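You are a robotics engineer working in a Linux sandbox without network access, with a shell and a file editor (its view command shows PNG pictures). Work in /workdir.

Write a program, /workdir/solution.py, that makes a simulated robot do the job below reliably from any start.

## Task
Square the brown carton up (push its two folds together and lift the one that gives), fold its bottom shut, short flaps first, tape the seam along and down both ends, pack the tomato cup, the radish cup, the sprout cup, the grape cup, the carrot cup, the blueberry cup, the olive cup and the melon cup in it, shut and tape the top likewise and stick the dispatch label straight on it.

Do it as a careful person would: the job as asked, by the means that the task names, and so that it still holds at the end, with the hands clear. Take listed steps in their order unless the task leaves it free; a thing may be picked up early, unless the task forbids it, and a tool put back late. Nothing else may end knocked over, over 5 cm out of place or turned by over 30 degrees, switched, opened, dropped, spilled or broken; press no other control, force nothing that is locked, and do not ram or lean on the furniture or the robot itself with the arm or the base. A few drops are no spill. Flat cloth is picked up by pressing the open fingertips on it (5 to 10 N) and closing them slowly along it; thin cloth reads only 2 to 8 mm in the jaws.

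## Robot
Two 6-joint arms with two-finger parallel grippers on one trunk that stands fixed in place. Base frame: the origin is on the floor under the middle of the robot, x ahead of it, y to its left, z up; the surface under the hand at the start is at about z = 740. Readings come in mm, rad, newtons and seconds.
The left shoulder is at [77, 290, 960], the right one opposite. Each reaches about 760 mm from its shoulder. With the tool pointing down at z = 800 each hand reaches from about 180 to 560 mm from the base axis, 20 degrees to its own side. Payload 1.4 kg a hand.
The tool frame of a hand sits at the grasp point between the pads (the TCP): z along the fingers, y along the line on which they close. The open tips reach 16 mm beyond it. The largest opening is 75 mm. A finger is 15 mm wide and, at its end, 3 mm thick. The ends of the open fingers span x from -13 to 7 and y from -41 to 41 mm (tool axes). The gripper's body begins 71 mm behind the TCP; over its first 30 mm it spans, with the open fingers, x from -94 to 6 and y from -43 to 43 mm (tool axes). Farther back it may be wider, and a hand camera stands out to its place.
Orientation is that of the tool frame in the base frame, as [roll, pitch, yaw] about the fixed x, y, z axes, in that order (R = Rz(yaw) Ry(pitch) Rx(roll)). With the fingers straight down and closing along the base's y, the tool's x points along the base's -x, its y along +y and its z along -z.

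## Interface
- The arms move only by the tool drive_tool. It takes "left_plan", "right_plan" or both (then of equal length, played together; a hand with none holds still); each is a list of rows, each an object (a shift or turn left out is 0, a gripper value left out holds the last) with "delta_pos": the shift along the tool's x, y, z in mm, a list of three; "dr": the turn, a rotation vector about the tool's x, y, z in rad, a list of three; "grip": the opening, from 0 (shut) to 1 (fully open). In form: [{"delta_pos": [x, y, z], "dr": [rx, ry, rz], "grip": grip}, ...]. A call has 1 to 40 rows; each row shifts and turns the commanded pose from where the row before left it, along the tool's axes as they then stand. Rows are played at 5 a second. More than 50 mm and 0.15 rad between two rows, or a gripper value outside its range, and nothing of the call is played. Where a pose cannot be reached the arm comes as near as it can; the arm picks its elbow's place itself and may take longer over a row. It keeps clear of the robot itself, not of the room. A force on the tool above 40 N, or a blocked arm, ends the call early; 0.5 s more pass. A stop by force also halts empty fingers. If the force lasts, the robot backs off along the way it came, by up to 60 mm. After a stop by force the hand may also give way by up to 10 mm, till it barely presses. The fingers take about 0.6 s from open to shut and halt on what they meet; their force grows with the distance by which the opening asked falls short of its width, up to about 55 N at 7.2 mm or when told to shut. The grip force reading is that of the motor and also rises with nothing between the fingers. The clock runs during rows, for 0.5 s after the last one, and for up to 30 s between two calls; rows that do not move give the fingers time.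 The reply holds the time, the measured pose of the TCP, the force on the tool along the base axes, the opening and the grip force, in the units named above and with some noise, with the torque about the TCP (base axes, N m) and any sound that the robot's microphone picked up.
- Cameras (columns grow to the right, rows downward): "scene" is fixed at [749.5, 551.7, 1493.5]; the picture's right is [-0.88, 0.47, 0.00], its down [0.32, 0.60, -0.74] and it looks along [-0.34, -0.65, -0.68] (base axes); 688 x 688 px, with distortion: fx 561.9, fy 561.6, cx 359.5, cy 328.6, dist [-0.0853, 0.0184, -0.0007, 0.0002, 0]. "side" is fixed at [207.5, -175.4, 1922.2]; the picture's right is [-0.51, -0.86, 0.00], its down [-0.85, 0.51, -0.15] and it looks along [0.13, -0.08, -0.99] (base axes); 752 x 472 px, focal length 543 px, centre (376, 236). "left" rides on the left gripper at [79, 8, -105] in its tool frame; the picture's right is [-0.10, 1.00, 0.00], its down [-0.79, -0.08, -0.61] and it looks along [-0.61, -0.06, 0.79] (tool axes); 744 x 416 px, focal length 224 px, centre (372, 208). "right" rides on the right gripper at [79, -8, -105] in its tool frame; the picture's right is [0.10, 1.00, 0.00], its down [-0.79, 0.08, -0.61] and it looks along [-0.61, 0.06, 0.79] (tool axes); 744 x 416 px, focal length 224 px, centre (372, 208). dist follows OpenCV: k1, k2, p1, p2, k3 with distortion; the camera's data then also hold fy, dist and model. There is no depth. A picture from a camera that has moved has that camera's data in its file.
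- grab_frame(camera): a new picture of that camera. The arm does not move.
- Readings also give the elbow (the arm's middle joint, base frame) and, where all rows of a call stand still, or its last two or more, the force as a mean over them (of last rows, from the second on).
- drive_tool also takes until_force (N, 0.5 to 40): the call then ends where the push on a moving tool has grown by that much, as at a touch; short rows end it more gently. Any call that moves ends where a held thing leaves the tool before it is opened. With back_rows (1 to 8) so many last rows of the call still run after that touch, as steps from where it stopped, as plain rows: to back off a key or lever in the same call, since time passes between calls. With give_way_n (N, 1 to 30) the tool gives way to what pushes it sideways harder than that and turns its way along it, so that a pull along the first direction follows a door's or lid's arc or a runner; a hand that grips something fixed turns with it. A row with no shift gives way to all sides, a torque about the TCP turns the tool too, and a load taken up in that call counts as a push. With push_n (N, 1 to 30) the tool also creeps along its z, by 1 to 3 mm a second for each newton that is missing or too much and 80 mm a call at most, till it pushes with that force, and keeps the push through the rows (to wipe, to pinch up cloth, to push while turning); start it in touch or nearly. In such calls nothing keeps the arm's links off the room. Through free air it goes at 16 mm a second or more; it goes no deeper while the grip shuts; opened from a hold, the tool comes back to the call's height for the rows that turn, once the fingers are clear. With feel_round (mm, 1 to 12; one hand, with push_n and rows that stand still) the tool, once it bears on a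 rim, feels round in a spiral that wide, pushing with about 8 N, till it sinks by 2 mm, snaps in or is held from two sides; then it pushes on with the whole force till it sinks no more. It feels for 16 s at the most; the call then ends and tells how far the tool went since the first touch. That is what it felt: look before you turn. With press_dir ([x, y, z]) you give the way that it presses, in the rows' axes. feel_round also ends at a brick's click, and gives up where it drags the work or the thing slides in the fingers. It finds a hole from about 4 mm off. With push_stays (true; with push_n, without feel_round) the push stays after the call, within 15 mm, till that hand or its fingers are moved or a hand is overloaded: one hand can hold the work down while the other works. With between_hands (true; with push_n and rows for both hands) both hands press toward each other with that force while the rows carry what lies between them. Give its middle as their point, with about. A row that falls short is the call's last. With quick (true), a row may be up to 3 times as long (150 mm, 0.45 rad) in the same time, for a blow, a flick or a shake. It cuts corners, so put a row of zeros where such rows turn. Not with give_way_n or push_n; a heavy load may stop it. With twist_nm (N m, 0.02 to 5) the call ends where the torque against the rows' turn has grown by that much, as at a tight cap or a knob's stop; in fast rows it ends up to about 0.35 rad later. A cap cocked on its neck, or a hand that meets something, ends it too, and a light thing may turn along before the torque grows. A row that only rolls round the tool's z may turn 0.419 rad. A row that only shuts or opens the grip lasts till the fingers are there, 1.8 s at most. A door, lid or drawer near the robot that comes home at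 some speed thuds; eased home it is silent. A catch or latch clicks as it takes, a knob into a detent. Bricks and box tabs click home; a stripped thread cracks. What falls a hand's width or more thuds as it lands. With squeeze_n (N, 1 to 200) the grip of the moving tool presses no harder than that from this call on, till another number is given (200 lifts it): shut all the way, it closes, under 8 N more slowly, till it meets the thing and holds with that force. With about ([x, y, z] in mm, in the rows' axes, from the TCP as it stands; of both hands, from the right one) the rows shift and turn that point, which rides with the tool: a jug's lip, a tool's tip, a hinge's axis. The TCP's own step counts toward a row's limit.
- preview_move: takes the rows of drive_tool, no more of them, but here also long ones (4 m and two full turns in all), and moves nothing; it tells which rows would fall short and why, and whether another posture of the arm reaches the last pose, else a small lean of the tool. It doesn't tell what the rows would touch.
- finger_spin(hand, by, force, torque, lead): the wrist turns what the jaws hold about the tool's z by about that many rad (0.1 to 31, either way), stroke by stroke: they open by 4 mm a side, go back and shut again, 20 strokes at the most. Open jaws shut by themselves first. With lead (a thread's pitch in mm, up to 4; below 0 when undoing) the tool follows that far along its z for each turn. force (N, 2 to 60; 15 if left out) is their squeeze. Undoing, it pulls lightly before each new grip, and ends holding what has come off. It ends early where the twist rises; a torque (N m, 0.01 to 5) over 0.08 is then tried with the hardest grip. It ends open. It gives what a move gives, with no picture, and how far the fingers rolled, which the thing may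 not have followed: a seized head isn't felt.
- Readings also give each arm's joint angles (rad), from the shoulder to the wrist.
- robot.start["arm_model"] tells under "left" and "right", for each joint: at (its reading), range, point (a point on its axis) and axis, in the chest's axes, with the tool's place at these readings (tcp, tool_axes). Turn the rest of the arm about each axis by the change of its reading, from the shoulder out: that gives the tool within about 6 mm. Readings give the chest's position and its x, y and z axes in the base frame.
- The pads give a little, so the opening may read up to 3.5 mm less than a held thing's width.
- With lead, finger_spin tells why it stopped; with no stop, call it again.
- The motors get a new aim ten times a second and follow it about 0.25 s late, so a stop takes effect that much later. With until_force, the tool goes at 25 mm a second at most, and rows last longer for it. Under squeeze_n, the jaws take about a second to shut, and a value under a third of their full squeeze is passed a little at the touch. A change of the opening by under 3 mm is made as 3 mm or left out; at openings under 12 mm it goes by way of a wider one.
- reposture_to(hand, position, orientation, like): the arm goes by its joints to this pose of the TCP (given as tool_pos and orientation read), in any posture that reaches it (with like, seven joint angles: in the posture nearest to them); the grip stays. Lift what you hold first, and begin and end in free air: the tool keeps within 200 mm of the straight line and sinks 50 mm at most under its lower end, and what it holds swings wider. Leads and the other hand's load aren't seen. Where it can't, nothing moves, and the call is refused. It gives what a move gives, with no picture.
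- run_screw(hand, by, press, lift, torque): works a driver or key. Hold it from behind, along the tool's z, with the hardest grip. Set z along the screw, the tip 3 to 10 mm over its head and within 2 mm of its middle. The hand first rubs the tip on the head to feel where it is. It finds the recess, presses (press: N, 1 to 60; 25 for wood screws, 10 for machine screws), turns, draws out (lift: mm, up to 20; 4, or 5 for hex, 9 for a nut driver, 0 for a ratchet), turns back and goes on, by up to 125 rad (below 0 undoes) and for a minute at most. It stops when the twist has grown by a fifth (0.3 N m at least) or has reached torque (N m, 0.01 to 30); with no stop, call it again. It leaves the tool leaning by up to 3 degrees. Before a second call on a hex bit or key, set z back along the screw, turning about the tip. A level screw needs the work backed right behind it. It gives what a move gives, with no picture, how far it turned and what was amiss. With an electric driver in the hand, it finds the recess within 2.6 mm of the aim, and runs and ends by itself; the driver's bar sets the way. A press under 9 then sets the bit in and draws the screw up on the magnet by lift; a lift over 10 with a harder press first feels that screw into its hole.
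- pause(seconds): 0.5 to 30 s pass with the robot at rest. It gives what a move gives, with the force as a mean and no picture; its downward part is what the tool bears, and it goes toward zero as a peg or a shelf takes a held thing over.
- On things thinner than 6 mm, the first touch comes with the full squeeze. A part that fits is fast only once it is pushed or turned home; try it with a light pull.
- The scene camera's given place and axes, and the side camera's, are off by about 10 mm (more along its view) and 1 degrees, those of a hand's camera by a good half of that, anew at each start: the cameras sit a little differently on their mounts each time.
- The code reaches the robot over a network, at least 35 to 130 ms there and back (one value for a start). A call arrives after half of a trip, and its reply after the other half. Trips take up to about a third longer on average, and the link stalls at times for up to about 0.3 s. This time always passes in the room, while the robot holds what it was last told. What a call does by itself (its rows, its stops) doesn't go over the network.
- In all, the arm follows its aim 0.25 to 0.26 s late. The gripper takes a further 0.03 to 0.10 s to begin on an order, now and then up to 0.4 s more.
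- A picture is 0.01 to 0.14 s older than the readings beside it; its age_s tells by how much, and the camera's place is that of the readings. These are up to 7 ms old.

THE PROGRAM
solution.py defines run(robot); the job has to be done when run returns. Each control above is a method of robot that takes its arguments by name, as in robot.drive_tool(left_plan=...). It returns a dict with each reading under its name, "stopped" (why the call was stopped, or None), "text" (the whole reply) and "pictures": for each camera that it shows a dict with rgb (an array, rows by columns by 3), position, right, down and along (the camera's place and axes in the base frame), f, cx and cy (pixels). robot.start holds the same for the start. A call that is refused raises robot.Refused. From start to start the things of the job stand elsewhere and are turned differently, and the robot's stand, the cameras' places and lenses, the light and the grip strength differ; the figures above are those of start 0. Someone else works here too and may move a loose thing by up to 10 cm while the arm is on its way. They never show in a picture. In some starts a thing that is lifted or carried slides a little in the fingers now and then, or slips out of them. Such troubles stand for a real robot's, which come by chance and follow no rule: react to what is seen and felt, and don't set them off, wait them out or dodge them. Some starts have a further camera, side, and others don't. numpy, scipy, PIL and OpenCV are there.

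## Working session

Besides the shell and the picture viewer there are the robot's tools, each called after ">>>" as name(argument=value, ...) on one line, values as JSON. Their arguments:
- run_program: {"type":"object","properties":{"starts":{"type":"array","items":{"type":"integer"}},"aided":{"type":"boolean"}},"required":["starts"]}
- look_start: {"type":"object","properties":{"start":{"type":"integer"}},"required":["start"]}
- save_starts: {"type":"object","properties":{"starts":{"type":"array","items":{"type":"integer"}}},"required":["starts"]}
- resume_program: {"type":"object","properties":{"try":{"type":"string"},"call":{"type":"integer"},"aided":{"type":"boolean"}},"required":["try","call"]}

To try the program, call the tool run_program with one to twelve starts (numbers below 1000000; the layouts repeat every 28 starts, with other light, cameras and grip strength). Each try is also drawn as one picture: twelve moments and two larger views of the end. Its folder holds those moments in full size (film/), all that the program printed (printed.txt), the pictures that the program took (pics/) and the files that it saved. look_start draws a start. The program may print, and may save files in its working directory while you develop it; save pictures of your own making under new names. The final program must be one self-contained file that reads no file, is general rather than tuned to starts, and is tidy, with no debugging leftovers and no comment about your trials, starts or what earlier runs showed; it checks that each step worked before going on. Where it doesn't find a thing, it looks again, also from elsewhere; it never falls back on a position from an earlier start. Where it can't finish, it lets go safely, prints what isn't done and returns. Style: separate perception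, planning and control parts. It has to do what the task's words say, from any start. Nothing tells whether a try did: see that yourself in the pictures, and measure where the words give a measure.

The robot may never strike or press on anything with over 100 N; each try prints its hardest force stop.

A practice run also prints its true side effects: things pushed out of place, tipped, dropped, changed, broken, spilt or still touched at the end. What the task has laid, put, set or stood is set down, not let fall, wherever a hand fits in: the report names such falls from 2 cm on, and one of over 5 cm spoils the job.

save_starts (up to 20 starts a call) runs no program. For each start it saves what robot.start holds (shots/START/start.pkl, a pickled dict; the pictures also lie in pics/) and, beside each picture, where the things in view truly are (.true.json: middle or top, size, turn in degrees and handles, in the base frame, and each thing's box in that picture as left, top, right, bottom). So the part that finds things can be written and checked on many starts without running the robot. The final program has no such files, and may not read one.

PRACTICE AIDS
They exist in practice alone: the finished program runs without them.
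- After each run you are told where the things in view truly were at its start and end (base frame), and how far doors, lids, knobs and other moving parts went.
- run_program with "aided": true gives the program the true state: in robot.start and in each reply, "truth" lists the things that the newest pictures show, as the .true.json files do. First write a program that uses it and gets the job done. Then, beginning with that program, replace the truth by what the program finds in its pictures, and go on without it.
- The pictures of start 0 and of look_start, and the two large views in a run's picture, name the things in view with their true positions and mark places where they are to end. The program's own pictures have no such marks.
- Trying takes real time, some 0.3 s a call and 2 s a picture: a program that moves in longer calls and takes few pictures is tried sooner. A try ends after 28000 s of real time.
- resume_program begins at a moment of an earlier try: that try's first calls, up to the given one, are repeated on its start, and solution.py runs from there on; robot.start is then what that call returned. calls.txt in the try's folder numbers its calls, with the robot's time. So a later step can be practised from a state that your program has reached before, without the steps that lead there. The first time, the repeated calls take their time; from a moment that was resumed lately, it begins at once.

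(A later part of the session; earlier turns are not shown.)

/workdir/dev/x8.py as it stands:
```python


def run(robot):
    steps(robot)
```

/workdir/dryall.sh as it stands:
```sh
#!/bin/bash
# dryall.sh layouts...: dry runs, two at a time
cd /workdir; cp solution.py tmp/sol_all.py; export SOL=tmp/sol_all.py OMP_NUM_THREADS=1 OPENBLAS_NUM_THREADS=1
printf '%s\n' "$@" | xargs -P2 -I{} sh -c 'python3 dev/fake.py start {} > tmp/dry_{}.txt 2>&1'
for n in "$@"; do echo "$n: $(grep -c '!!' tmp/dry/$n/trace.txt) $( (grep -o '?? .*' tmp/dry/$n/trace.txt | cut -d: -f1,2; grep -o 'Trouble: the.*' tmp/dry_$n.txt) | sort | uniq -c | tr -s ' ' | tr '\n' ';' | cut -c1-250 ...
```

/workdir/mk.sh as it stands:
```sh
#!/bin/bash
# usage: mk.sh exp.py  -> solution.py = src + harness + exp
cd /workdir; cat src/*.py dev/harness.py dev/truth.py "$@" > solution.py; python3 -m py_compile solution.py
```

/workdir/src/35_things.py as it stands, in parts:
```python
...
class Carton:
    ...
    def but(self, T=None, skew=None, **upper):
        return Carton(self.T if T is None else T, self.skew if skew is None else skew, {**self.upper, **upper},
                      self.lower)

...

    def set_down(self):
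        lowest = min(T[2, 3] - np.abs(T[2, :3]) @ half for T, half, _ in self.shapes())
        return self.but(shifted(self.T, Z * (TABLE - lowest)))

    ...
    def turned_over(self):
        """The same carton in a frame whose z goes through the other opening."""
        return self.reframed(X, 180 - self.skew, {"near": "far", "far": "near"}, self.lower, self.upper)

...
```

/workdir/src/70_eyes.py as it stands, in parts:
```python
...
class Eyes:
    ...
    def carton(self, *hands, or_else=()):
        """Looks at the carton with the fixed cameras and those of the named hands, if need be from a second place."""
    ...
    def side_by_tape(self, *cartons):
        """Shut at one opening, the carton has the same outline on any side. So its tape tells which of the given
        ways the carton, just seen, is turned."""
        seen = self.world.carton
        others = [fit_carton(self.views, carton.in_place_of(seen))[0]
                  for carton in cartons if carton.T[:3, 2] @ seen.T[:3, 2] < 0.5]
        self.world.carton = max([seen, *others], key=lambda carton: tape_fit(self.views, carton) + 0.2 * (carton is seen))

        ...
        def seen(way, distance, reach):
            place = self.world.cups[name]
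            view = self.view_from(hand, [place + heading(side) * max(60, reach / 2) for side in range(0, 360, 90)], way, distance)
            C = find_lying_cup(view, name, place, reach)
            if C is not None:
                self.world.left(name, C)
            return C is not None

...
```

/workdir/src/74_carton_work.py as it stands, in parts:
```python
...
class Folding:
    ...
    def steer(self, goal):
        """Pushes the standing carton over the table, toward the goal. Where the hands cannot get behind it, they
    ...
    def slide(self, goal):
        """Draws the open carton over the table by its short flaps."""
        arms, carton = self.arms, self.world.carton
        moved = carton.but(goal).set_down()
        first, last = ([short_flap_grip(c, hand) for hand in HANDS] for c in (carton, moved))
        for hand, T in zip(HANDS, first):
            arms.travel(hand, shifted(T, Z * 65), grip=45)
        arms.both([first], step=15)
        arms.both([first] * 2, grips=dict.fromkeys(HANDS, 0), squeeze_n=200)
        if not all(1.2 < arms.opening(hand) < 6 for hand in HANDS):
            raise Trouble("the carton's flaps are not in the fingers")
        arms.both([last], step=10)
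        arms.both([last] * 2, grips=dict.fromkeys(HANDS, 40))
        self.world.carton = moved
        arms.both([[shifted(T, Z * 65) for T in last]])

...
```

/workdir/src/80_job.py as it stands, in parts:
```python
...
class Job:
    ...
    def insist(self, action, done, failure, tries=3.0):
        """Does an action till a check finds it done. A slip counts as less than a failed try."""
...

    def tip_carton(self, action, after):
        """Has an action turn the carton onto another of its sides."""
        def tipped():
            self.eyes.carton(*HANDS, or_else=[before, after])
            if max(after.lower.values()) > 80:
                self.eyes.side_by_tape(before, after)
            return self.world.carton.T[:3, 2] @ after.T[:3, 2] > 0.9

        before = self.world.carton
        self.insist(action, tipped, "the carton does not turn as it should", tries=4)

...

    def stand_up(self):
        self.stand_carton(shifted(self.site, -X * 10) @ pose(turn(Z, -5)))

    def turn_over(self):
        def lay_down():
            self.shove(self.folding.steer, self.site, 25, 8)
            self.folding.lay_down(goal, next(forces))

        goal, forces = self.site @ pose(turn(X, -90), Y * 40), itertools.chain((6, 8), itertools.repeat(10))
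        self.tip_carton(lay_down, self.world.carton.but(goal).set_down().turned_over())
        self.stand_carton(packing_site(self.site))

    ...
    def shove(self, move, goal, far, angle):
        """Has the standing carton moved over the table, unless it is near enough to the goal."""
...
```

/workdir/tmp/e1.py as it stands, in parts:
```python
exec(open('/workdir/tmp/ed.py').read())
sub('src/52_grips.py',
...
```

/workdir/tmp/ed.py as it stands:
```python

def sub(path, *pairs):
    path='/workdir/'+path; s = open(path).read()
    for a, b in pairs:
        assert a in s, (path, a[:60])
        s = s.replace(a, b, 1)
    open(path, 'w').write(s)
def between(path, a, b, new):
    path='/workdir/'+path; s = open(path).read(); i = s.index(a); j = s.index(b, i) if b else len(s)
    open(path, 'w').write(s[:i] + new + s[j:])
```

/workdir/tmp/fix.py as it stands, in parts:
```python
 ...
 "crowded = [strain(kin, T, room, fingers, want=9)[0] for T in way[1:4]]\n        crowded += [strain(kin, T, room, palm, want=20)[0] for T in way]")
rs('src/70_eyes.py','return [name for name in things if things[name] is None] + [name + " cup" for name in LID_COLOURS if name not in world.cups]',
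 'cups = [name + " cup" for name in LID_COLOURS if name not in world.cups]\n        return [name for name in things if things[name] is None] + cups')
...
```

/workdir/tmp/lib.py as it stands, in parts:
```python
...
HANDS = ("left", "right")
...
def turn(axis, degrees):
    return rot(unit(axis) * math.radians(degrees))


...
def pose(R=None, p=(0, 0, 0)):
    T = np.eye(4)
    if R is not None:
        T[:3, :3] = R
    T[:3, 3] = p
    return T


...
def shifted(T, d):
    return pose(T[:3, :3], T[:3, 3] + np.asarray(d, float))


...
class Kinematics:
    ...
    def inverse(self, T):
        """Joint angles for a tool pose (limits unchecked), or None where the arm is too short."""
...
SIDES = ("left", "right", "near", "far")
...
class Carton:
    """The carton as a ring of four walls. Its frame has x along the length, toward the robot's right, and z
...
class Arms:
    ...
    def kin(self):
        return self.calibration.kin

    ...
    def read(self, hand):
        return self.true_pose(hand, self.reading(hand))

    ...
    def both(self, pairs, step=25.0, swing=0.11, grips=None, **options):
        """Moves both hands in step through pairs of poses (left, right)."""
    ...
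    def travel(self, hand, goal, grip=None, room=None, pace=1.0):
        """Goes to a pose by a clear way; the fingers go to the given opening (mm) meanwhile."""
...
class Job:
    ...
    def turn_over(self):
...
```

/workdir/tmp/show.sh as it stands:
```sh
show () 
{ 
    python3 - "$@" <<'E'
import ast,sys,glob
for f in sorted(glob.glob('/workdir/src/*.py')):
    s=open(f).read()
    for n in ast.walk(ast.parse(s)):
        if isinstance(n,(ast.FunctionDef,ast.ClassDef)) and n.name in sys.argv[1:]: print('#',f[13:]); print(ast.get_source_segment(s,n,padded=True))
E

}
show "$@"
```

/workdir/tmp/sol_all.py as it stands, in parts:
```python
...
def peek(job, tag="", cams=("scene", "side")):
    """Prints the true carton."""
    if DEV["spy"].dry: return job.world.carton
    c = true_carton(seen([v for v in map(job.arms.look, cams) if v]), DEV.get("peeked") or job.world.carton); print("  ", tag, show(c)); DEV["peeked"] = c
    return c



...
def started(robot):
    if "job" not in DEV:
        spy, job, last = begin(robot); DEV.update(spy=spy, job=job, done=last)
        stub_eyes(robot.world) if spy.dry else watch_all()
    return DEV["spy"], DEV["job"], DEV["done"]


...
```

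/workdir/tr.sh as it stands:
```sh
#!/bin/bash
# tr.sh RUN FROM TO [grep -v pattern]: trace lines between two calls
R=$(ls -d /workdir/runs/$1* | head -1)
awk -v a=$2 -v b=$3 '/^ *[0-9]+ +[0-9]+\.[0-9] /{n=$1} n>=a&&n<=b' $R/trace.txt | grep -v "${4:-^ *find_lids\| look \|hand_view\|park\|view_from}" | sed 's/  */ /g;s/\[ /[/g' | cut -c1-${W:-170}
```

>>> resume_program(try="138_start354", call=382, aided=true)

```text
start 354: the program ran to its end; ended at 908 s after 31 calls; force stops 0; side effects: none; picture: runs/139_start354/film.png
truly, at the start (base frame, mm): brown carton middle [462.0, 56.0, 742.0], turned -74.0 degrees; tomato cup middle [362.0, 299.0, 770.0], turned -41.0 degrees; brown carton inside top [422.0, 45.0, 828.0], turned -74.0 degrees; radish cup middle [415.0, -525.0, 770.0], turned -127.0 degrees; sprout cup middle [702.0, 201.0, 770.0], turned 4.0 degrees; grape cup middle [732.0, 293.0, 770.0], turned -109.0 degrees; carrot cup middle [450.0, 278.0, 770.0], turned 97.0 degrees; blueberry cup middle [346.0, 421.0, 770.0], turned 170.0 degrees; olive cup middle [524.0, 346.0, 770.0], turned -179.0 degrees; melon cup middle [573.0, 510.0, 770.0], turned -83.0 degrees; dispatch label middle [615.0, -490.0, 815.0], turned -100.0 degrees; brown carton front bottom flap middle [375.0, 32.0, 742.0], turned to 0.0 degrees (shut 90.0, open 0.0); brown carton left bottom flap middle [367.0, 71.0, 749.0], turned to 0.0 degrees (shut 90.0, open 0.0); brown carton back bottom flap middle [421.0, -132.0, 752.0], turned to 0.0 degrees (shut 90.0, open 0.0); brown carton left wall middle [452.0, 95.0, 749.0], turned to 2.0 degrees (shut 90.0, open 0.0); brown carton right bottom flap middle [435.0, -169.0, 745.0], turned to -0.0 degrees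 (shut 90.0, open 0.0)
truly, at the end (base frame, mm): brown carton middle [306.0, 41.0, 790.0], turned 85.0 degrees; tomato cup middle [362.0, 299.0, 770.0], turned -41.0 degrees; brown carton inside top [393.0, 33.0, 748.0], turned 85.0 degrees; radish cup middle [499.0, -550.0, 770.0], turned -109.0 degrees; sprout cup middle [702.0, 201.0, 770.0], turned 4.0 degrees; grape cup middle [732.0, 293.0, 770.0], turned -109.0 degrees; carrot cup middle [450.0, 278.0, 770.0], turned 97.0 degrees; blueberry cup middle [346.0, 421.0, 770.0], turned 170.0 degrees; olive cup middle [524.0, 346.0, 770.0], turned -179.0 degrees; melon cup middle [573.0, 510.0, 770.0], turned -83.0 degrees; dispatch label middle [615.0, -490.0, 815.0], turned -100.0 degrees; brown carton left top flap middle [381.0, -95.0, 877.0], turned to 0.9 degrees (shut 90.0, open 0.0); brown carton right top flap middle [404.0, 156.0, 877.0], turned to 0.3 degrees (shut 90.0, open 0.0); brown carton front top flap middle [307.0, 41.0, 881.0], turned to 1.2 degrees (shut 90.0, open 0.0); brown carton left wall middle [381.0, -96.0, 790.0], turned to 91.8 degrees (shut 90.0, open 0.0); brown carton back top flap middle [478.0, 20.0, 881.0], turned to 1.1 degrees (shut 90.0, open 0.0)
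truly, parts that move: brown carton front bottom flap turns from 90 (shut) to 0 (open) degrees: 0 at the start, -5.3 to 90.6 on the way, 90.2 at the end; brown carton left bottom flap turns from 90 (shut) to 0 (open) degrees: 0 at the start, 0 to 153.4 on the way, 91.6 at the end; brown carton back bottom flap turns from 90 (shut) to 0 (open) degrees: 0 at the start, -8.8 to 90.4 on the way, 90.2 at the end; brown carton left wall turns from 90 (shut) to 0 (open) degrees: 2 at the start, 2 to 119.7 on the way, 91.8 at the end; brown carton right bottom flap turns from 90 (shut) to 0 (open) degrees: -0 at the start, -0 to 155.6 on the way, 91.1 at the end; brown carton left top flap turns from 90 (shut) to 0 (open) degrees: 0 at the start, 0 to 2.4 on the way, 0.9 at the end; brown carton front top flap turns from 90 (shut) to 0 (open) degrees: 0 at the start, 0 to 2.1 on the way, 1.2 at the end; brown carton back wall turns from 90 (shut) to 0 (open) degrees: 178 at the start, 45 to 178 on the way, 88.2 at the end
resumed at 382 off 1.5
    at [392.  30. 790.] yaw -95 pitch -0 roll -0 skew 88 up [0, 1, 1, 1] low [94, 92, 89, 88]
```

```bash
cd /workdir && python3 - <<'EOF'
exec(open('/workdir/tmp/ed.py').read())
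sub('src/35_things.py', ('''    def set_down(self):
        lowest''', '''    def bottom_way(self):
        """The way that the bottom faces, as long as the top is open."""
        return self.T[:3, 2] * (1 if self.upper["near"] > 80 else -1)

    def set_down(self):
        lowest'''))
sub('src/70_eyes.py', ("for carton in cartons if carton.T[:3, 2] @ seen.T[:3, 2] < 0.5]", "for carton in cartons if carton.bottom_way() @ seen.bottom_way() < 0.5]"))
between('src/80_job.py', '    def tip_carton(self', '    def stand_up(self)', '''    def tip_carton(self, action, *after):
        """Has an action turn the carton onto another of its sides: as in any of the given ways."""
        def tipped():
            self.eyes.carton(*HANDS, or_else=[before, after[0]])
            if max(after[0].lower.values()) > 80:
                self.eyes.side_by_tape(before, *after)
            return any(self.world.carton.bottom_way() @ carton.bottom_way() > 0.9 for carton in after)

        before = self.world.carton
        self.insist(action, tipped, "the carton does not turn as it should", tries=4)

    def stand_carton(self, goal):
        if self.world.carton.T[2, 2] < 0.9:
            self.tip_carton(lambda: self.folding.stand_up(goal), self.world.carton.but(goal).set_down())
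        self.shove(self.folding.slide, goal, 40, 12)

''')
sub('src/80_job.py', ("        self.tip_carton(lay_down, self.world.carton.but(goal).set_down().turned_over())\n",
"        self.tip_carton(lay_down, *(self.world.carton.but(T).set_down().turned_over() for T in (goal, goal @ pose(turn(X, -90)))))\n"))
EOF
sed -n '/def turn_over/,/^$/p;' src/80_job.py; sed -n '/def turn_over/,/def bent/p' src/80_job.py | awk '{print length}' | sort -n | tail -1; W=150 ./tr.sh 138_start354 400 412 | grep -v "tape_cover"; bash tmp/show.sh tape_cover
```

```text
    def turn_over(self):
        def lay_down():
            self.shove(self.folding.steer, self.site, 25, 8)
            self.folding.lay_down(goal, next(forces))

130
400 884.3 come_to:2938 L[336 59 862] e[-3 -1 -2] a0 F[0 2 2] o0.0 R[361 -241 863] e[-2 -1 -2] a0 F[3 -4 -4] o0.0 
401 885.7 carry:2948 L[337 51 865] e[1 3 -3] a2 F[-5 15 0] o0.0 R[362 -233 865] e[2 -6 -3] a2 F[1 -13 -2] o0.0 
402 894.4 carry:2949 L[367 55 929] e[-2 0 1] a1 F[-3 0 2] o0.0 R[379 -222 927] e[-2 -1 0] a0 F[-3 0 1] o0.0 
403 897.0 carry:2949 L[416 55 902] e[0 -1 1] a1 F[-4 0 2] o0.0 R[427 -218 899] e[-2 0 -2] a1 F[-4 2 2] o0.0 
404 898.7 come_off:2941 L[421 85 897] e[0 0 0] a1 F[0 0 -4] o0.0 R[432 -248 899] e[-1 1 2] a1 F[-3 5 2] o0.0 
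 fit_carton 0.03 at [370. -74. 874.] yaw -78 pitch 0 roll 0 skew 103 up [94, 92, 87, 89] low [0, 0, 0, 0]
 true at [594. -107. 790.] yaw -95 pitch 0 roll -0 skew 88 up [0, 1, 4, 89] low [0, 90, 0, 0]
 fit_carton 0.19 at [550. -99. 829.] yaw -96 pitch 90 roll 0 skew 90 up [0, 0, 0, 0] low [94, 92, 89, 88]
 true at [594. -107. 790.] yaw -95 pitch 0 roll -0 skew 88 up [0, 1, 4, 0] low [94, 90, 89, 88]
 fit_carton 0.30 at [588. -103. 829.] yaw -97 pitch 90 roll 0 skew 91 up [-1, 1, -1, 0] low [94, 92, 89, 88]
 true at [594. -107. 790.] yaw -95 pitch 0 roll -0 skew 88 up [0, 1, 4, 0] low [94, 90, 89, 88]
 fit_carton 0.94 at [596. -107. 874.] yaw -95 pitch 0 roll 0 skew 88 up [94, 92, 90, 90] low [0, 0, 0, 0]
 true at [594. -107. 790.] yaw -95 pitch 0 roll -0 skew 88 up [0, 1, 4, 90] low [0, 90, 0, 0]
 fit_carton 0.91 at [638. -112. 829.] yaw -96 pitch 90 roll 0 skew 90 up [-1, 2, 1, -9] low [94, 92, 89, 88]
 true at [594. -107. 790.] yaw -95 pitch 0 roll -0 skew 88 up [0, 1, 4, -9] low [94, 90, 89, 88]
 tape_fit 0.00 at [596. -107. 874.] yaw -95 pitch 0 roll 0 skew 88 up [94, 92, 90, 90] low [0, 0, 0, 0]
 tape_fit 0.00 at [638. -112. 829.] yaw -96 pitch 90 roll 0 skew 90 up [-1, 2, 1, -9] low [94, 92, 89, 88]
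411 933.5 come_to:2937 L[601 62 908] e[-3 1 4] a0 F[-8 1 2] o0.0 
412 938.7 come_to:2937 R[568 -270 911] e[-3 -1 0] a0 F[-6 1 1] o0.0 
# 46_finding.py
def tape_cover(views, carton):
    """The shares of the seam, and of the top 30 mm of the right wall, that are seen to be under tape."""
    top, end = HALF_HEIGHT + BOARD / 2, HALF_LENGTH + BOARD
    stretches = [(Z, [[x, 0, top] for x in range(-105, 116, 10)]), (X, [[end, 0, top - down] for down in range(10, 31, 5)])]
    covers = []
    for normal, line in stretches:
        points = apply(carton.T, np.array(line)[:, None] + Y * vec(-8, 0, 8)[:, None]).reshape(-1, 3)
        facing = [view for view in views if unit(view.eye - points.mean(0)) @ carton.T[:3, :3] @ normal > 0.25]
        looks = best_look(facing, brown_tape, points) if facing else np.full(1, np.nan)
        covers.append(np.mean(looks[~np.isnan(looks)] > 0.5) if np.isnan(looks).mean() < 0.6 else np.nan)
    return np.array(covers)
```

```bash
cd /workdir && cat > dev/x19.py <<'EOF'


def run(robot):
    spy, job, last = started(robot)
    real = job.folding.lay_down
    def first(goal, force):
        job.folding.lay_down = real
        job.world.carton = job.world.carton.but(goal).set_down().turned_over()
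    job.folding.lay_down = first
    job.turn_over()
    peek(job)
EOF
./mk.sh dev/x19.py
```

```text
(no output)
```

>>> resume_program(try="138_start354", call=403, aided=true)

```text
start 354: the program crashed; ended at 939 s after 30 calls; force stops 0; side effects: none; picture: runs/140_start354/film.png
truly, at the start (base frame, mm): brown carton middle [462.0, 56.0, 742.0], turned -74.0 degrees; tomato cup middle [362.0, 299.0, 770.0], turned -41.0 degrees; brown carton inside top [422.0, 45.0, 828.0], turned -74.0 degrees; radish cup middle [415.0, -525.0, 770.0], turned -127.0 degrees; sprout cup middle [702.0, 201.0, 770.0], turned 4.0 degrees; grape cup middle [732.0, 293.0, 770.0], turned -109.0 degrees; carrot cup middle [450.0, 278.0, 770.0], turned 97.0 degrees; blueberry cup middle [346.0, 421.0, 770.0], turned 170.0 degrees; olive cup middle [524.0, 346.0, 770.0], turned -179.0 degrees; melon cup middle [573.0, 510.0, 770.0], turned -83.0 degrees; dispatch label middle [615.0, -490.0, 815.0], turned -100.0 degrees; brown carton front bottom flap middle [375.0, 32.0, 742.0], turned to 0.0 degrees (shut 90.0, open 0.0); brown carton left bottom flap middle [367.0, 71.0, 749.0], turned to 0.0 degrees (shut 90.0, open 0.0); brown carton back bottom flap middle [421.0, -132.0, 752.0], turned to 0.0 degrees (shut 90.0, open 0.0); brown carton left wall middle [452.0, 95.0, 749.0], turned to 2.0 degrees (shut 90.0, open 0.0); brown carton right bottom flap middle [435.0, -169.0, 745.0], turned to -0.0 degrees (shut 90.0, open 0.0)
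truly, at the end (base frame, mm): brown carton middle [508.0, -96.0, 790.0], turned 85.0 degrees; tomato cup middle [362.0, 299.0, 770.0], turned -41.0 degrees; brown carton inside top [594.0, -104.0, 748.0], turned 85.0 degrees; radish cup middle [499.0, -550.0, 770.0], turned -109.0 degrees; sprout cup middle [702.0, 201.0, 770.0], turned 4.0 degrees; grape cup middle [732.0, 293.0, 770.0], turned -109.0 degrees; carrot cup middle [450.0, 278.0, 770.0], turned 97.0 degrees; blueberry cup middle [346.0, 421.0, 770.0], turned 170.0 degrees; olive cup middle [524.0, 346.0, 770.0], turned -179.0 degrees; melon cup middle [573.0, 510.0, 770.0], turned -83.0 degrees; dispatch label middle [615.0, -490.0, 815.0], turned -100.0 degrees; brown carton right top flap middle [606.0, 19.0, 877.0], turned to 0.2 degrees (shut 90.0, open 0.0); brown carton front top flap middle [511.0, -97.0, 881.0], turned to 4.2 degrees (shut 90.0, open 0.0); brown carton left top flap middle [582.0, -233.0, 877.0], turned to 0.9 degrees (shut 90.0, open 0.0); brown carton right wall middle [606.0, 19.0, 790.0], turned to 91.8 degrees (shut 90.0, open 0.0); red tape gun middle [448.0, -436.0, 769.0], turned 44.0 degrees
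truly, parts that move: brown carton front bottom flap turns from 90 (shut) to 0 (open) degrees: 0 at the start, 0 to 90.2 on the way, 90.2 at the end; brown carton left bottom flap turns from 90 (shut) to 0 (open) degrees: 0 at the start, 0 to 92.8 on the way, 90 at the end; brown carton back bottom flap turns from 90 (shut) to 0 (open) degrees: 0 at the start, 0 to 90.3 on the way, 90.3 at the end; brown carton left wall turns from 90 (shut) to 0 (open) degrees: 2 at the start, 2 to 91.8 on the way, 91.8 at the end; brown carton right bottom flap turns from 90 (shut) to 0 (open) degrees: -0 at the start, -0 to 94.1 on the way, 93.8 at the end; brown carton back wall turns from 90 (shut) to 0 (open) degrees: 88.2 at the start, 88.2 to 88.2 on the way, 88.2 at the end; brown carton right wall turns from 90 (shut) to 0 (open) degrees: 91.8 at the start, 91.8 to 91.8 on the way, 91.8 at the end; brown carton right top flap turns from 90 (shut) to 0 (open) degrees: -0 at the start, -0 to 0.2 on the way, 0.2 at the end
resumed at 403 off 1.0
Trouble: a pose is out of the left arm's reach
Trouble: a pose is out of the left arm's reach
Trouble: a pose is out of the left arm's reach
Trouble: a pose is out of the left arm's reach
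Traceback (most recent call last):
  File "solution.py", line 3839, in run
    job.turn_over()
    ~~~~~~~~~~~~~^^
  File "solution.py", line 3360, in turn_over
    self.stand_carton(packing_site(self.site))
    ~~~~~~~~~~~~~~~~~^^^^^^^^^^^^^^^^^^^^^^^^^
  File "solution.py", line 3348, in stand_carton
    self.shove(self.folding.slide, goal, 40, 12)
    ~~~~~~~~~~^^^^^^^^^^^^^^^^^^^^^^^^^^^^^^^^^^
  File "solution.py", line 3394, in shove
    self.insist(lambda: move(goal), there, "the carton does not move over the table", tries=4)
    ~~~~~~~~~~~^^^^^^^^^^^^^^^^^^^^^^^^^^^^^^^^^^^^^^^^^^^^^^^^^^^^^^^^^^^^^^^^^^^^^^^^^^^^^^^
  File "solution.py", line 3276, in insist
    raise Trouble(failure)
<run_path>.Trouble: the carton does not move over the table
```

```bash
cd /workdir && bash tmp/show.sh wall_push wall_toward next_shove next_haul within_reach plan_steering short_flap_grip
```

```text
# 54_carton_moves.py
def wall_push(carton, side, end, head, lean, roll):
    """The shut fingers on a wall, toward one of its ends; their side may meet its upper edge. Also gives how far
    their tip then is from where they touch, across the wall and along it."""
    W, half = carton.wall(side)
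    spot = vec(end * (half - 24), BOARD / 2, HALF_HEIGHT - 22)
    T = tool_at(apply(W, spot), down(W[:3, 3], head, lean)[:3, :3] @ turn(Z, roll), TIP)
    points = apply(inv(W) @ T, np.vstack([FINGER_EDGES, FINGER_EDGES * [1, -1, 1]]))
    nearest = min(points[points[:, 2] < HALF_HEIGHT + 3], key=lambda point: point[1])
    off = flat(spot - nearest) * [0.5, 1, 0]
    return Touch(shifted(T, W[:3, :3] @ off), apply(W, nearest + off), -W[:3, 1], 0.0), norm(off)
# 54_carton_moves.py
def wall_toward(carton, hand):
    return max(SIDES, key=lambda side: carton.wall(side)[0][1, 1] * SIDE[hand])
# 54_carton_moves.py
def next_shove(carton, goal):
    """The pose to which the standing carton is pushed next on its way to the goal, and for each hand the wall and
    the end of it. Fingers slide on the walls, so each kind of shove leaves one way of moving out."""
    swing, aside = yaw_to(carton.T, goal), (goal[:3, 3] - carton.T[:3, 3]) @ carton.T[:3, 0]
    if abs(swing) > 25:
        return goal, {hand: (wall_toward(carton.but(goal), hand), -np.sign(swing)) for hand in HANDS}
    if abs(aside) > 15:
        return shifted(carton.T, carton.T[:3, 0] * aside), {hand: (hand, 0) for hand in HANDS}
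    ahead = {hand: apply(inv(carton.T) @ goal, -X * SIDE[hand] * HALF_LENGTH)[1] > 0 for hand in HANDS}
    return shifted(goal, -goal[:3, 0] * aside), {hand: ("near", SIDE[hand]) if ahead[hand] else ("far", -SIDE[hand])
                                                 for hand in HANDS}
# 54_carton_moves.py
def next_haul(carton, goal):
    """Like next_shove, for hands that hold the carton between them by the middles of two walls."""
    stage = pose(turn(Z, np.clip(yaw_to(carton.T, goal), -15, 15)) @ carton.T[:3, :3], goal[:3, 3])
    return stage, {hand: (wall_toward(carton, hand), 0) for hand in HANDS}
# 54_carton_moves.py
def within_reach(kins, room, touches):
    return all(strain(kins[hand], touch.off(25), room, hand_balls(hand, 0))[0] < 1 for hand, touch in zip(HANDS, touches))
# 54_carton_moves.py
def plan_steering(kins, carton, room, goal, spots):
    """The touches by which the hands, each at its spot on a wall, push the standing carton to the goal."""
    far, angle = gap(carton.T, carton.but(goal).set_down().T)
    path = [carton.but(blend(carton.T, goal, s)).set_down() for s in np.linspace(0, 1, 3 if far + 140 * angle < 70 else 7)]
    tested = [0, len(path) // 3, 2 * len(path) // 3, len(path) - 1]
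    bodies = {k: Room(path[k].groups()) for k in tested}

    def pushes(hand, p, stages):
        return {k: wall_push(path[k], *spots[hand], *(p[:3] + (p[3:] - p[:3]) * k / (len(path) - 1))) for k in stages}

    def trouble(hand, p):
        balls, values = hand_balls(hand, 0), []
        for k, (touch, off) in pushes(hand, p, bodies).items():
            T = touch.off(25 if k in (0, len(path) - 1) else 0)
            values += [strain(kins[hand], T, room, balls, want=35)[0], (off - 6) / 16,
                       1 - bodies[k].clearance(placed(touch.T, balls[len(FINGERS):])) / 25,
                       1.5 - bodies[k].clearance(placed(touch.off(25), balls)) / 10]
        return max(values) + 0.5 * np.mean(np.maximum(values, 0)) + norm(p[:3] - p[3:]) / 600

    def best(hand):
        seeds = [(-SIDE[hand] * head, lean, roll) * 2 for head in (0, 30, 60, 90, 120)
                 for lean in (15, 40, 70) for roll in (-60, 0, 60)]
        p, _ = minimise(lambda p: trouble(hand, p), seeds, (15, 8, 20) * 2, rounds=20)
        return [touch for touch, _ in pushes(hand, p, range(len(path))).values()]

    return list(zip(*map(best, HANDS)))
# 54_carton_moves.py
def short_flap_grip(carton, hand):
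    """The fingers, from above, round the upright short flap at the hand's own end."""
    F = carton.flap(hand)
    place = apply(F, [0, 0, FLAP - 24]) - carton.T[:3, 1] * 10
    return tool_at(place, down(place, bearing(carton.T[:3, 1]), 10)[:3, :3], vec(-5, 0, 4))
```

```bash
cd /workdir && python3 - <<'EOF'
exec(open('/workdir/tmp/ed.py').read())
sub('src/74_carton_work.py', ('''        """Draws the open carton over the table by its short flaps."""''','''        """Draws the open carton over the table by its short flaps, or else steers it by its walls."""'''),
('''        for hand, T in zip(HANDS, first):
            arms.travel(hand, shifted(T, Z * 65), grip=45)
        arms.both([first], step=15)''','''        if any(arms.kin[hand].inverse(shifted(T, Z * up)) is None for hand, T in zip(HANDS, first) for up in (0, 65)):
            return self.steer(goal)
        for hand, T in zip(HANDS, first):
            arms.travel(hand, shifted(T, Z * 65), grip=45)
        arms.both([first], step=15)'''))
EOF
./mk.sh dev/x19.py
```

```text
(no output)
```

>>> resume_program(try="138_start354", call=403, aided=true)

```text
start 354: the program crashed; ended at 1033 s after 49 calls; force stops 0; side effects: none; picture: runs/141_start354/film.png
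truly, at the start (base frame, mm): brown carton middle [462.0, 56.0, 742.0], turned -74.0 degrees; tomato cup middle [362.0, 299.0, 770.0], turned -41.0 degrees; brown carton inside top [422.0, 45.0, 828.0], turned -74.0 degrees; radish cup middle [415.0, -525.0, 770.0], turned -127.0 degrees; sprout cup middle [702.0, 201.0, 770.0], turned 4.0 degrees; grape cup middle [732.0, 293.0, 770.0], turned -109.0 degrees; carrot cup middle [450.0, 278.0, 770.0], turned 97.0 degrees; blueberry cup middle [346.0, 421.0, 770.0], turned 170.0 degrees; olive cup middle [524.0, 346.0, 770.0], turned -179.0 degrees; melon cup middle [573.0, 510.0, 770.0], turned -83.0 degrees; dispatch label middle [615.0, -490.0, 815.0], turned -100.0 degrees; brown carton front bottom flap middle [375.0, 32.0, 742.0], turned to 0.0 degrees (shut 90.0, open 0.0); brown carton left bottom flap middle [367.0, 71.0, 749.0], turned to 0.0 degrees (shut 90.0, open 0.0); brown carton back bottom flap middle [421.0, -132.0, 752.0], turned to 0.0 degrees (shut 90.0, open 0.0); brown carton left wall middle [452.0, 95.0, 749.0], turned to 2.0 degrees (shut 90.0, open 0.0); brown carton right bottom flap middle [435.0, -169.0, 745.0], turned to -0.0 degrees (shut 90.0, open 0.0)
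truly, at the end (base frame, mm): brown carton middle [282.0, -81.0, 790.0], turned 91.0 degrees; tomato cup middle [362.0, 299.0, 770.0], turned -41.0 degrees; brown carton inside top [369.0, -79.0, 748.0], turned 91.0 degrees; radish cup middle [499.0, -550.0, 770.0], turned -109.0 degrees; sprout cup middle [702.0, 201.0, 770.0], turned 4.0 degrees; grape cup middle [732.0, 293.0, 770.0], turned -109.0 degrees; carrot cup middle [450.0, 278.0, 770.0], turned 97.0 degrees; blueberry cup middle [346.0, 421.0, 770.0], turned 170.0 degrees; olive cup middle [524.0, 346.0, 770.0], turned -179.0 degrees; melon cup middle [573.0, 510.0, 770.0], turned -83.0 degrees; dispatch label middle [615.0, -490.0, 815.0], turned -100.0 degrees; brown carton right top flap middle [366.0, 45.0, 877.0], turned to 0.2 degrees (shut 90.0, open 0.0); brown carton front top flap middle [286.0, -81.0, 881.0], turned to 4.2 degrees (shut 90.0, open 0.0); brown carton left top flap middle [372.0, -208.0, 877.0], turned to 0.9 degrees (shut 90.0, open 0.0); brown carton right wall middle [366.0, 45.0, 790.0], turned to 91.8 degrees (shut 90.0, open 0.0); brown carton back top flap middle [457.0, -83.0, 881.0], turned to -0.9 degrees (shut 90.0, open 0.0)
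truly, parts that move: brown carton front bottom flap turns from 90 (shut) to 0 (open) degrees: 0 at the start, 0 to 90.2 on the way, 90.2 at the end; brown carton left bottom flap turns from 90 (shut) to 0 (open) degrees: 0 at the start, 0 to 90 on the way, 89.9 at the end; brown carton back bottom flap turns from 90 (shut) to 0 (open) degrees: 0 at the start, 0 to 0 on the way, 0 at the end; brown carton left wall turns from 90 (shut) to 0 (open) degrees: 2 at the start, 2 to 91.8 on the way, 91.8 at the end; brown carton right bottom flap turns from 90 (shut) to 0 (open) degrees: -0 at the start, -0 to 90.3 on the way, 90.2 at the end; brown carton front top flap turns from 90 (shut) to 0 (open) degrees: 4.2 at the start, 4.2 to 4.2 on the way, 4.2 at the end; brown carton left top flap turns from 90 (shut) to 0 (open) degrees: 0.9 at the start, 0.9 to 0.9 on the way, 0.9 at the end; brown carton right top flap turns from 90 (shut) to 0 (open) degrees: 0.2 at the start, 0.2 to 0.2 on the way, 0.2 at the end
resumed at 403 off 1.0
Trouble: something is in the left arm's way
Trouble: something is in the left arm's way
Trouble: a pose is out of the left arm's reach
Traceback (most recent call last):
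  File "solution.py", line 3841, in run
    job.turn_over()
    ~~~~~~~~~~~~~^^
  File "solution.py", line 3361, in turn_over
    self.tip_carton(lay_down, *(self.world.carton.but(T).set_down().turned_over() for T in (goal, goal @ pose(turn(X, -90)))))
    ~~~~~~~~~~~~~~~^^^^^^^^^^^^^^^^^^^^^^^^^^^^^^^^^^^^^^^^^^^^^^^^^^^^^^^^^^^^^^^^^^^^^^^^^^^^^^^^^^^^^^^^^^^^^^^^^^^^^^^^^^^
  File "solution.py", line 3345, in tip_carton
    self.insist(action, tipped, "the carton does not turn as it should", tries=4)
    ~~~~~~~~~~~^^^^^^^^^^^^^^^^^^^^^^^^^^^^^^^^^^^^^^^^^^^^^^^^^^^^^^^^^^^^^^^^^^
  File "solution.py", line 3278, in insist
    raise Trouble(failure)
<run_path>.Trouble: the carton does not turn as it should
```

```bash
cd /workdir && W=130 ./tr.sh 141_start354 403 460 | grep -v "tape_cover" | cut -c1-150 | head -70; W=130 ./tr.sh 140_start354 403 412 | grep "tape_fit" | head
```

```text
404 901.9 come_to:2941 L[406 88 833] e[-3 1 -1] a0 F[-1 -1 2] o0.0 
405 905.0 come_to:2941 R[417 -251 832] e[-2 0 0] a0 F[4 -3 -3] o0.0 
406 906.0 come_to:2942 L[407 72 833] e[-2 2 -1] a0 F[-2 2 3] o0.0 R[416 -236 833] e[-3 -2 0] a0 F[3 -2 -2] o0.0 
407 907.9 carry:2952 L[402 55 840] e[-1 1 -1] a1 F[0 -1 0] o0.0 R[407 -215 838] e[-1 -1 -1] a0 F[-1 1 -1] o0.0 
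408 910.1 carry:2953 L[361 54 839] e[-2 1 -2] a1 F[2 0 -4] o0.0 R[368 -216 838] e[0 1 -1] a0 F[3 -1 -3] o0.0 
409 911.7 come_off:2945 L[367 86 834] e[-1 0 0] a1 F[2 -1 -4] o0.0 R[380 -253 833] e[0 -1 1] a0 F[-2 3 2] o0.0 
 fit_carton 0.05 at [459. -78. 819.] yaw -95 pitch 23 roll 0 skew 80 up [-1, 0, 1, -8] low [94, 92, 88, 87]
 true at [594. -107. 790.] yaw -95 pitch 0 roll -0 skew 88 up [0, 1, 4, -8] low [94, 90, 88, 87]
 fit_carton 0.04 at [460. -86. 819.] yaw -95 pitch 23 roll 0 skew 92 up [0, 0, 3, -7] low [94, 92, 88, 87]
 true at [594. -107. 790.] yaw -95 pitch 0 roll -0 skew 88 up [0, 1, 4, -7] low [94, 90, 88, 87]
 fit_carton 0.10 at [558. -93. 837.] yaw -56 pitch 45 roll 0 skew 96 up [0, 3, -1, 0] low [94, 92, 88, 87]
 true at [594. -107. 790.] yaw -95 pitch 0 roll -0 skew 88 up [0, 1, 4, 0] low [94, 90, 88, 87]
 fit_carton 0.91 at [638. -111. 829.] yaw -96 pitch 90 roll 0 skew 91 up [-1, 1, 0, -8] low [94, 92, 88, 87]
 true at [594. -107. 790.] yaw -95 pitch 0 roll -0 skew 88 up [0, 1, 4, -8] low [94, 90, 88, 87]
416 959.9 come_to:2941 L[617 63 835] e[-2 2 2] a1 F[-5 1 2] o0.0 
417 964.9 come_to:2941 R[586 -273 842] e[-3 1 4] a1 F[-9 3 0] o0.0 
418 966.0 come_to:2942 L[615 46 834] e[-3 1 1] a1 F[-9 2 3] o0.0 R[587 -257 837] e[-3 1 -1] a1 F[11 -4 -1] o0.0 
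419 968.2 carry:2952 L[610 32 838] e[7 12 -2] a4 F[-1 8 1] o0.0 R[589 -243 842] e[2 -12 -6] a3 F[-10 -6 -1] o0.0 
420 976.9 carry:2953 L[380 59 833] e[4 7 -9] a3 F[3 8 -1] o0.0 R[386 -222 840] e[4 -10 -8] a4 F[4 -8 -3] o0.0 
421 977.9 carry:2953 L[368 60 834] e[3 7 -8] a3 F[4 7 -3] o0.0 R[376 -221 841] e[4 -9 -7] a4 F[4 -8 -3] o0.0 
422 979.7 come_off:2945 L[368 87 833] e[-1 1 1] a1 F[2 -2 -4] o0.0 R[382 -251 839] e[0 0 0] a0 F[-5 3 1] o0.0 
 fit_carton 0.86 at [414. -79. 829.] yaw -89 pitch 90 roll 0 skew 91 up [-1, 3, 5, -18] low [94, 92, 88, 87]
 true at [369. -82. 790.] yaw -89 pitch 0 roll 0 skew 88 up [0, 1, 4, -1] low [94, 90, 88, 87]
 fit_carton 0.79 at [414. -80. 829.] yaw -90 pitch 90 roll 0 skew 90 up [0, 0, 1, 5] low [94, 92, 88, 87]
 true at [369. -82. 790.] yaw -89 pitch 0 roll -0 skew 88 up [0, 1, 4, -1] low [94, 92, 88, 87]
 ?? come_to:2941 left [388. 88. 793.] j5 0.22 table/b10 -18 arm 459: something is in the left arm's way
 fit_carton 0.91 at [412. -81. 829.] yaw -89 pitch 90 roll 0 skew 91 up [-2, 1, 9, 2] low [94, 92, 88, 87]
 true at [369. -82. 790.] yaw -89 pitch 180 roll 0 skew 92 up [-2, 1, 9, 2] low [0, 1, -1, 4]
 ?? come_to:2941 left [381. 87. 787.] j3 0.15 tomato/b29 -20 arm 390: something is in the left arm's way
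 fit_carton 0.91 at [412. -82. 829.] yaw -89 pitch 90 roll 0 skew 91 up [-3, 2, 13, 1] low [94, 92, 88, 87]
 true at [369. -82. 790.] yaw -89 pitch 180 roll 0 skew 92 up [-3, 2, 13, 1] low [0, 1, -1, 4]
 ?? come_to:2941 left [378. 85. 781.] j3 -0.24 tomato/b29 -18 arm 403: a pose is out of the left arm's reach
 fit_carton 0.90 at [412. -81. 829.] yaw -89 pitch 90 roll 0 skew 91 up [-3, 2, 16, 1] low [94, 92, 88, 87]
 true at [369. -82. 790.] yaw -89 pitch 180 roll 0 skew 92 up [-3, 2, 16, 1] low [0, 1, -1, 4]
 tape_fit 0.00 at [596. -108. 874.] yaw -95 pitch 0 roll 0 skew 89 up [94, 92, 90, 91] low [0, 0, 0, 0]
 tape_fit 0.00 at [638. -112. 829.] yaw -96 pitch 90 roll 0 skew 91 up [-1, 2, 1, -8] low [94, 92, 88, 87]
 tape_fit 1.00 at [592. -108. 795.] yaw -96 pitch 0 roll 0 skew 88 up [2, 2, 3, 2] low [94, 92, 88, 87]
```

```bash
cd /workdir && python3 - <<'EOF'
s=open('dev/x19.py').read()
s=s.replace("    real = job","    job.world.carton = Carton(job.site, 92, dict.fromkeys(SIDES, 90.0)).set_down()\n    real = job")
open('dev/x19.py','w').write(s)
EOF
./mk.sh dev/x19.py
```

```text
(no output)
```

>>> resume_program(try="138_start354", call=403, aided=true)

```text
start 354: the program ran to its end; ended at 987 s after 37 calls; force stops 0; side effects: none; picture: runs/142_start354/film.png
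truly, at the start (base frame, mm): brown carton middle [462.0, 56.0, 742.0], turned -74.0 degrees; tomato cup middle [362.0, 299.0, 770.0], turned -41.0 degrees; brown carton inside top [422.0, 45.0, 828.0], turned -74.0 degrees; radish cup middle [415.0, -525.0, 770.0], turned -127.0 degrees; sprout cup middle [702.0, 201.0, 770.0], turned 4.0 degrees; grape cup middle [732.0, 293.0, 770.0], turned -109.0 degrees; carrot cup middle [450.0, 278.0, 770.0], turned 97.0 degrees; blueberry cup middle [346.0, 421.0, 770.0], turned 170.0 degrees; olive cup middle [524.0, 346.0, 770.0], turned -179.0 degrees; melon cup middle [573.0, 510.0, 770.0], turned -83.0 degrees; dispatch label middle [615.0, -490.0, 815.0], turned -100.0 degrees; brown carton front bottom flap middle [375.0, 32.0, 742.0], turned to 0.0 degrees (shut 90.0, open 0.0); brown carton left bottom flap middle [367.0, 71.0, 749.0], turned to 0.0 degrees (shut 90.0, open 0.0); brown carton back bottom flap middle [421.0, -132.0, 752.0], turned to 0.0 degrees (shut 90.0, open 0.0); brown carton left wall middle [452.0, 95.0, 749.0], turned to 2.0 degrees (shut 90.0, open 0.0); brown carton right bottom flap middle [435.0, -169.0, 745.0], turned to -0.0 degrees (shut 90.0, open 0.0)
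truly, at the end (base frame, mm): brown carton middle [317.0, 32.0, 790.0], turned 89.0 degrees; tomato cup middle [362.0, 299.0, 770.0], turned -41.0 degrees; brown carton inside top [404.0, 30.0, 748.0], turned 89.0 degrees; radish cup middle [499.0, -550.0, 770.0], turned -109.0 degrees; sprout cup middle [702.0, 201.0, 770.0], turned 4.0 degrees; grape cup middle [732.0, 293.0, 770.0], turned -109.0 degrees; carrot cup middle [450.0, 278.0, 770.0], turned 97.0 degrees; blueberry cup middle [346.0, 421.0, 770.0], turned 170.0 degrees; olive cup middle [524.0, 346.0, 770.0], turned -179.0 degrees; melon cup middle [573.0, 510.0, 770.0], turned -83.0 degrees; dispatch label middle [615.0, -490.0, 815.0], turned -100.0 degrees; brown carton left top flap middle [402.0, -99.0, 877.0], turned to 0.8 degrees (shut 90.0, open 0.0); brown carton front top flap middle [320.0, 32.0, 881.0], turned to 4.2 degrees (shut 90.0, open 0.0); brown carton back top flap middle [491.0, 24.0, 881.0], turned to -0.9 degrees (shut 90.0, open 0.0); brown carton left wall middle [402.0, -99.0, 790.0], turned to 91.8 degrees (shut 90.0, open 0.0); brown carton right top flap middle [405.0, 154.0, 877.0], turned to 0.2 degrees (shut 90.0, open 0.0)
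truly, parts that move: brown carton front bottom flap turns from 90 (shut) to 0 (open) degrees: 0 at the start, 0 to 90.2 on the way, 90.1 at the end; brown carton left bottom flap turns from 90 (shut) to 0 (open) degrees: 0 at the start, 0 to 90 on the way, 89.9 at the end; brown carton back bottom flap turns from 90 (shut) to 0 (open) degrees: 0 at the start, 0 to 90.2 on the way, 90.2 at the end; brown carton left wall turns from 90 (shut) to 0 (open) degrees: 2 at the start, 2 to 91.8 on the way, 91.8 at the end; brown carton right bottom flap turns from 90 (shut) to 0 (open) degrees: -0 at the start, -0 to 90.3 on the way, 90.2 at the end; brown carton front top flap turns from 90 (shut) to 0 (open) degrees: 4.2 at the start, 4.2 to 4.2 on the way, 4.2 at the end; brown carton left top flap turns from 90 (shut) to 0 (open) degrees: 0.9 at the start, 0.8 to 0.9 on the way, 0.8 at the end; brown carton right top flap turns from 90 (shut) to 0 (open) degrees: 0.2 at the start, 0.2 to 0.2 on the way, 0.2 at the end
resumed at 403 off 1.0
    at [404.  28. 790.] yaw -91 pitch 0 roll -0 skew 88 up [0, 1, 4, -1] low [90, 90, 90, 90]
```

```bash
cd /workdir && ./mk.sh dev/x8.py; ./dryall.sh 0 5 11 27 2>&1 | tail -12 | cut -c1-160; cat src/*.py > solution.py; cp solution.py tmp/final_v3.py; python3 -m pyflakes solution.py 2>&1 | head; awk 'length>130' solution.py | wc -l; python3 -c "import ast;ast.parse(open('solution.py').read())"
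```

```text
0: 0   t=1467
5: 0   t=1410
11: 1   t=1422
27: 0   t=1440
python3.13: No module named pyflakes
0
```

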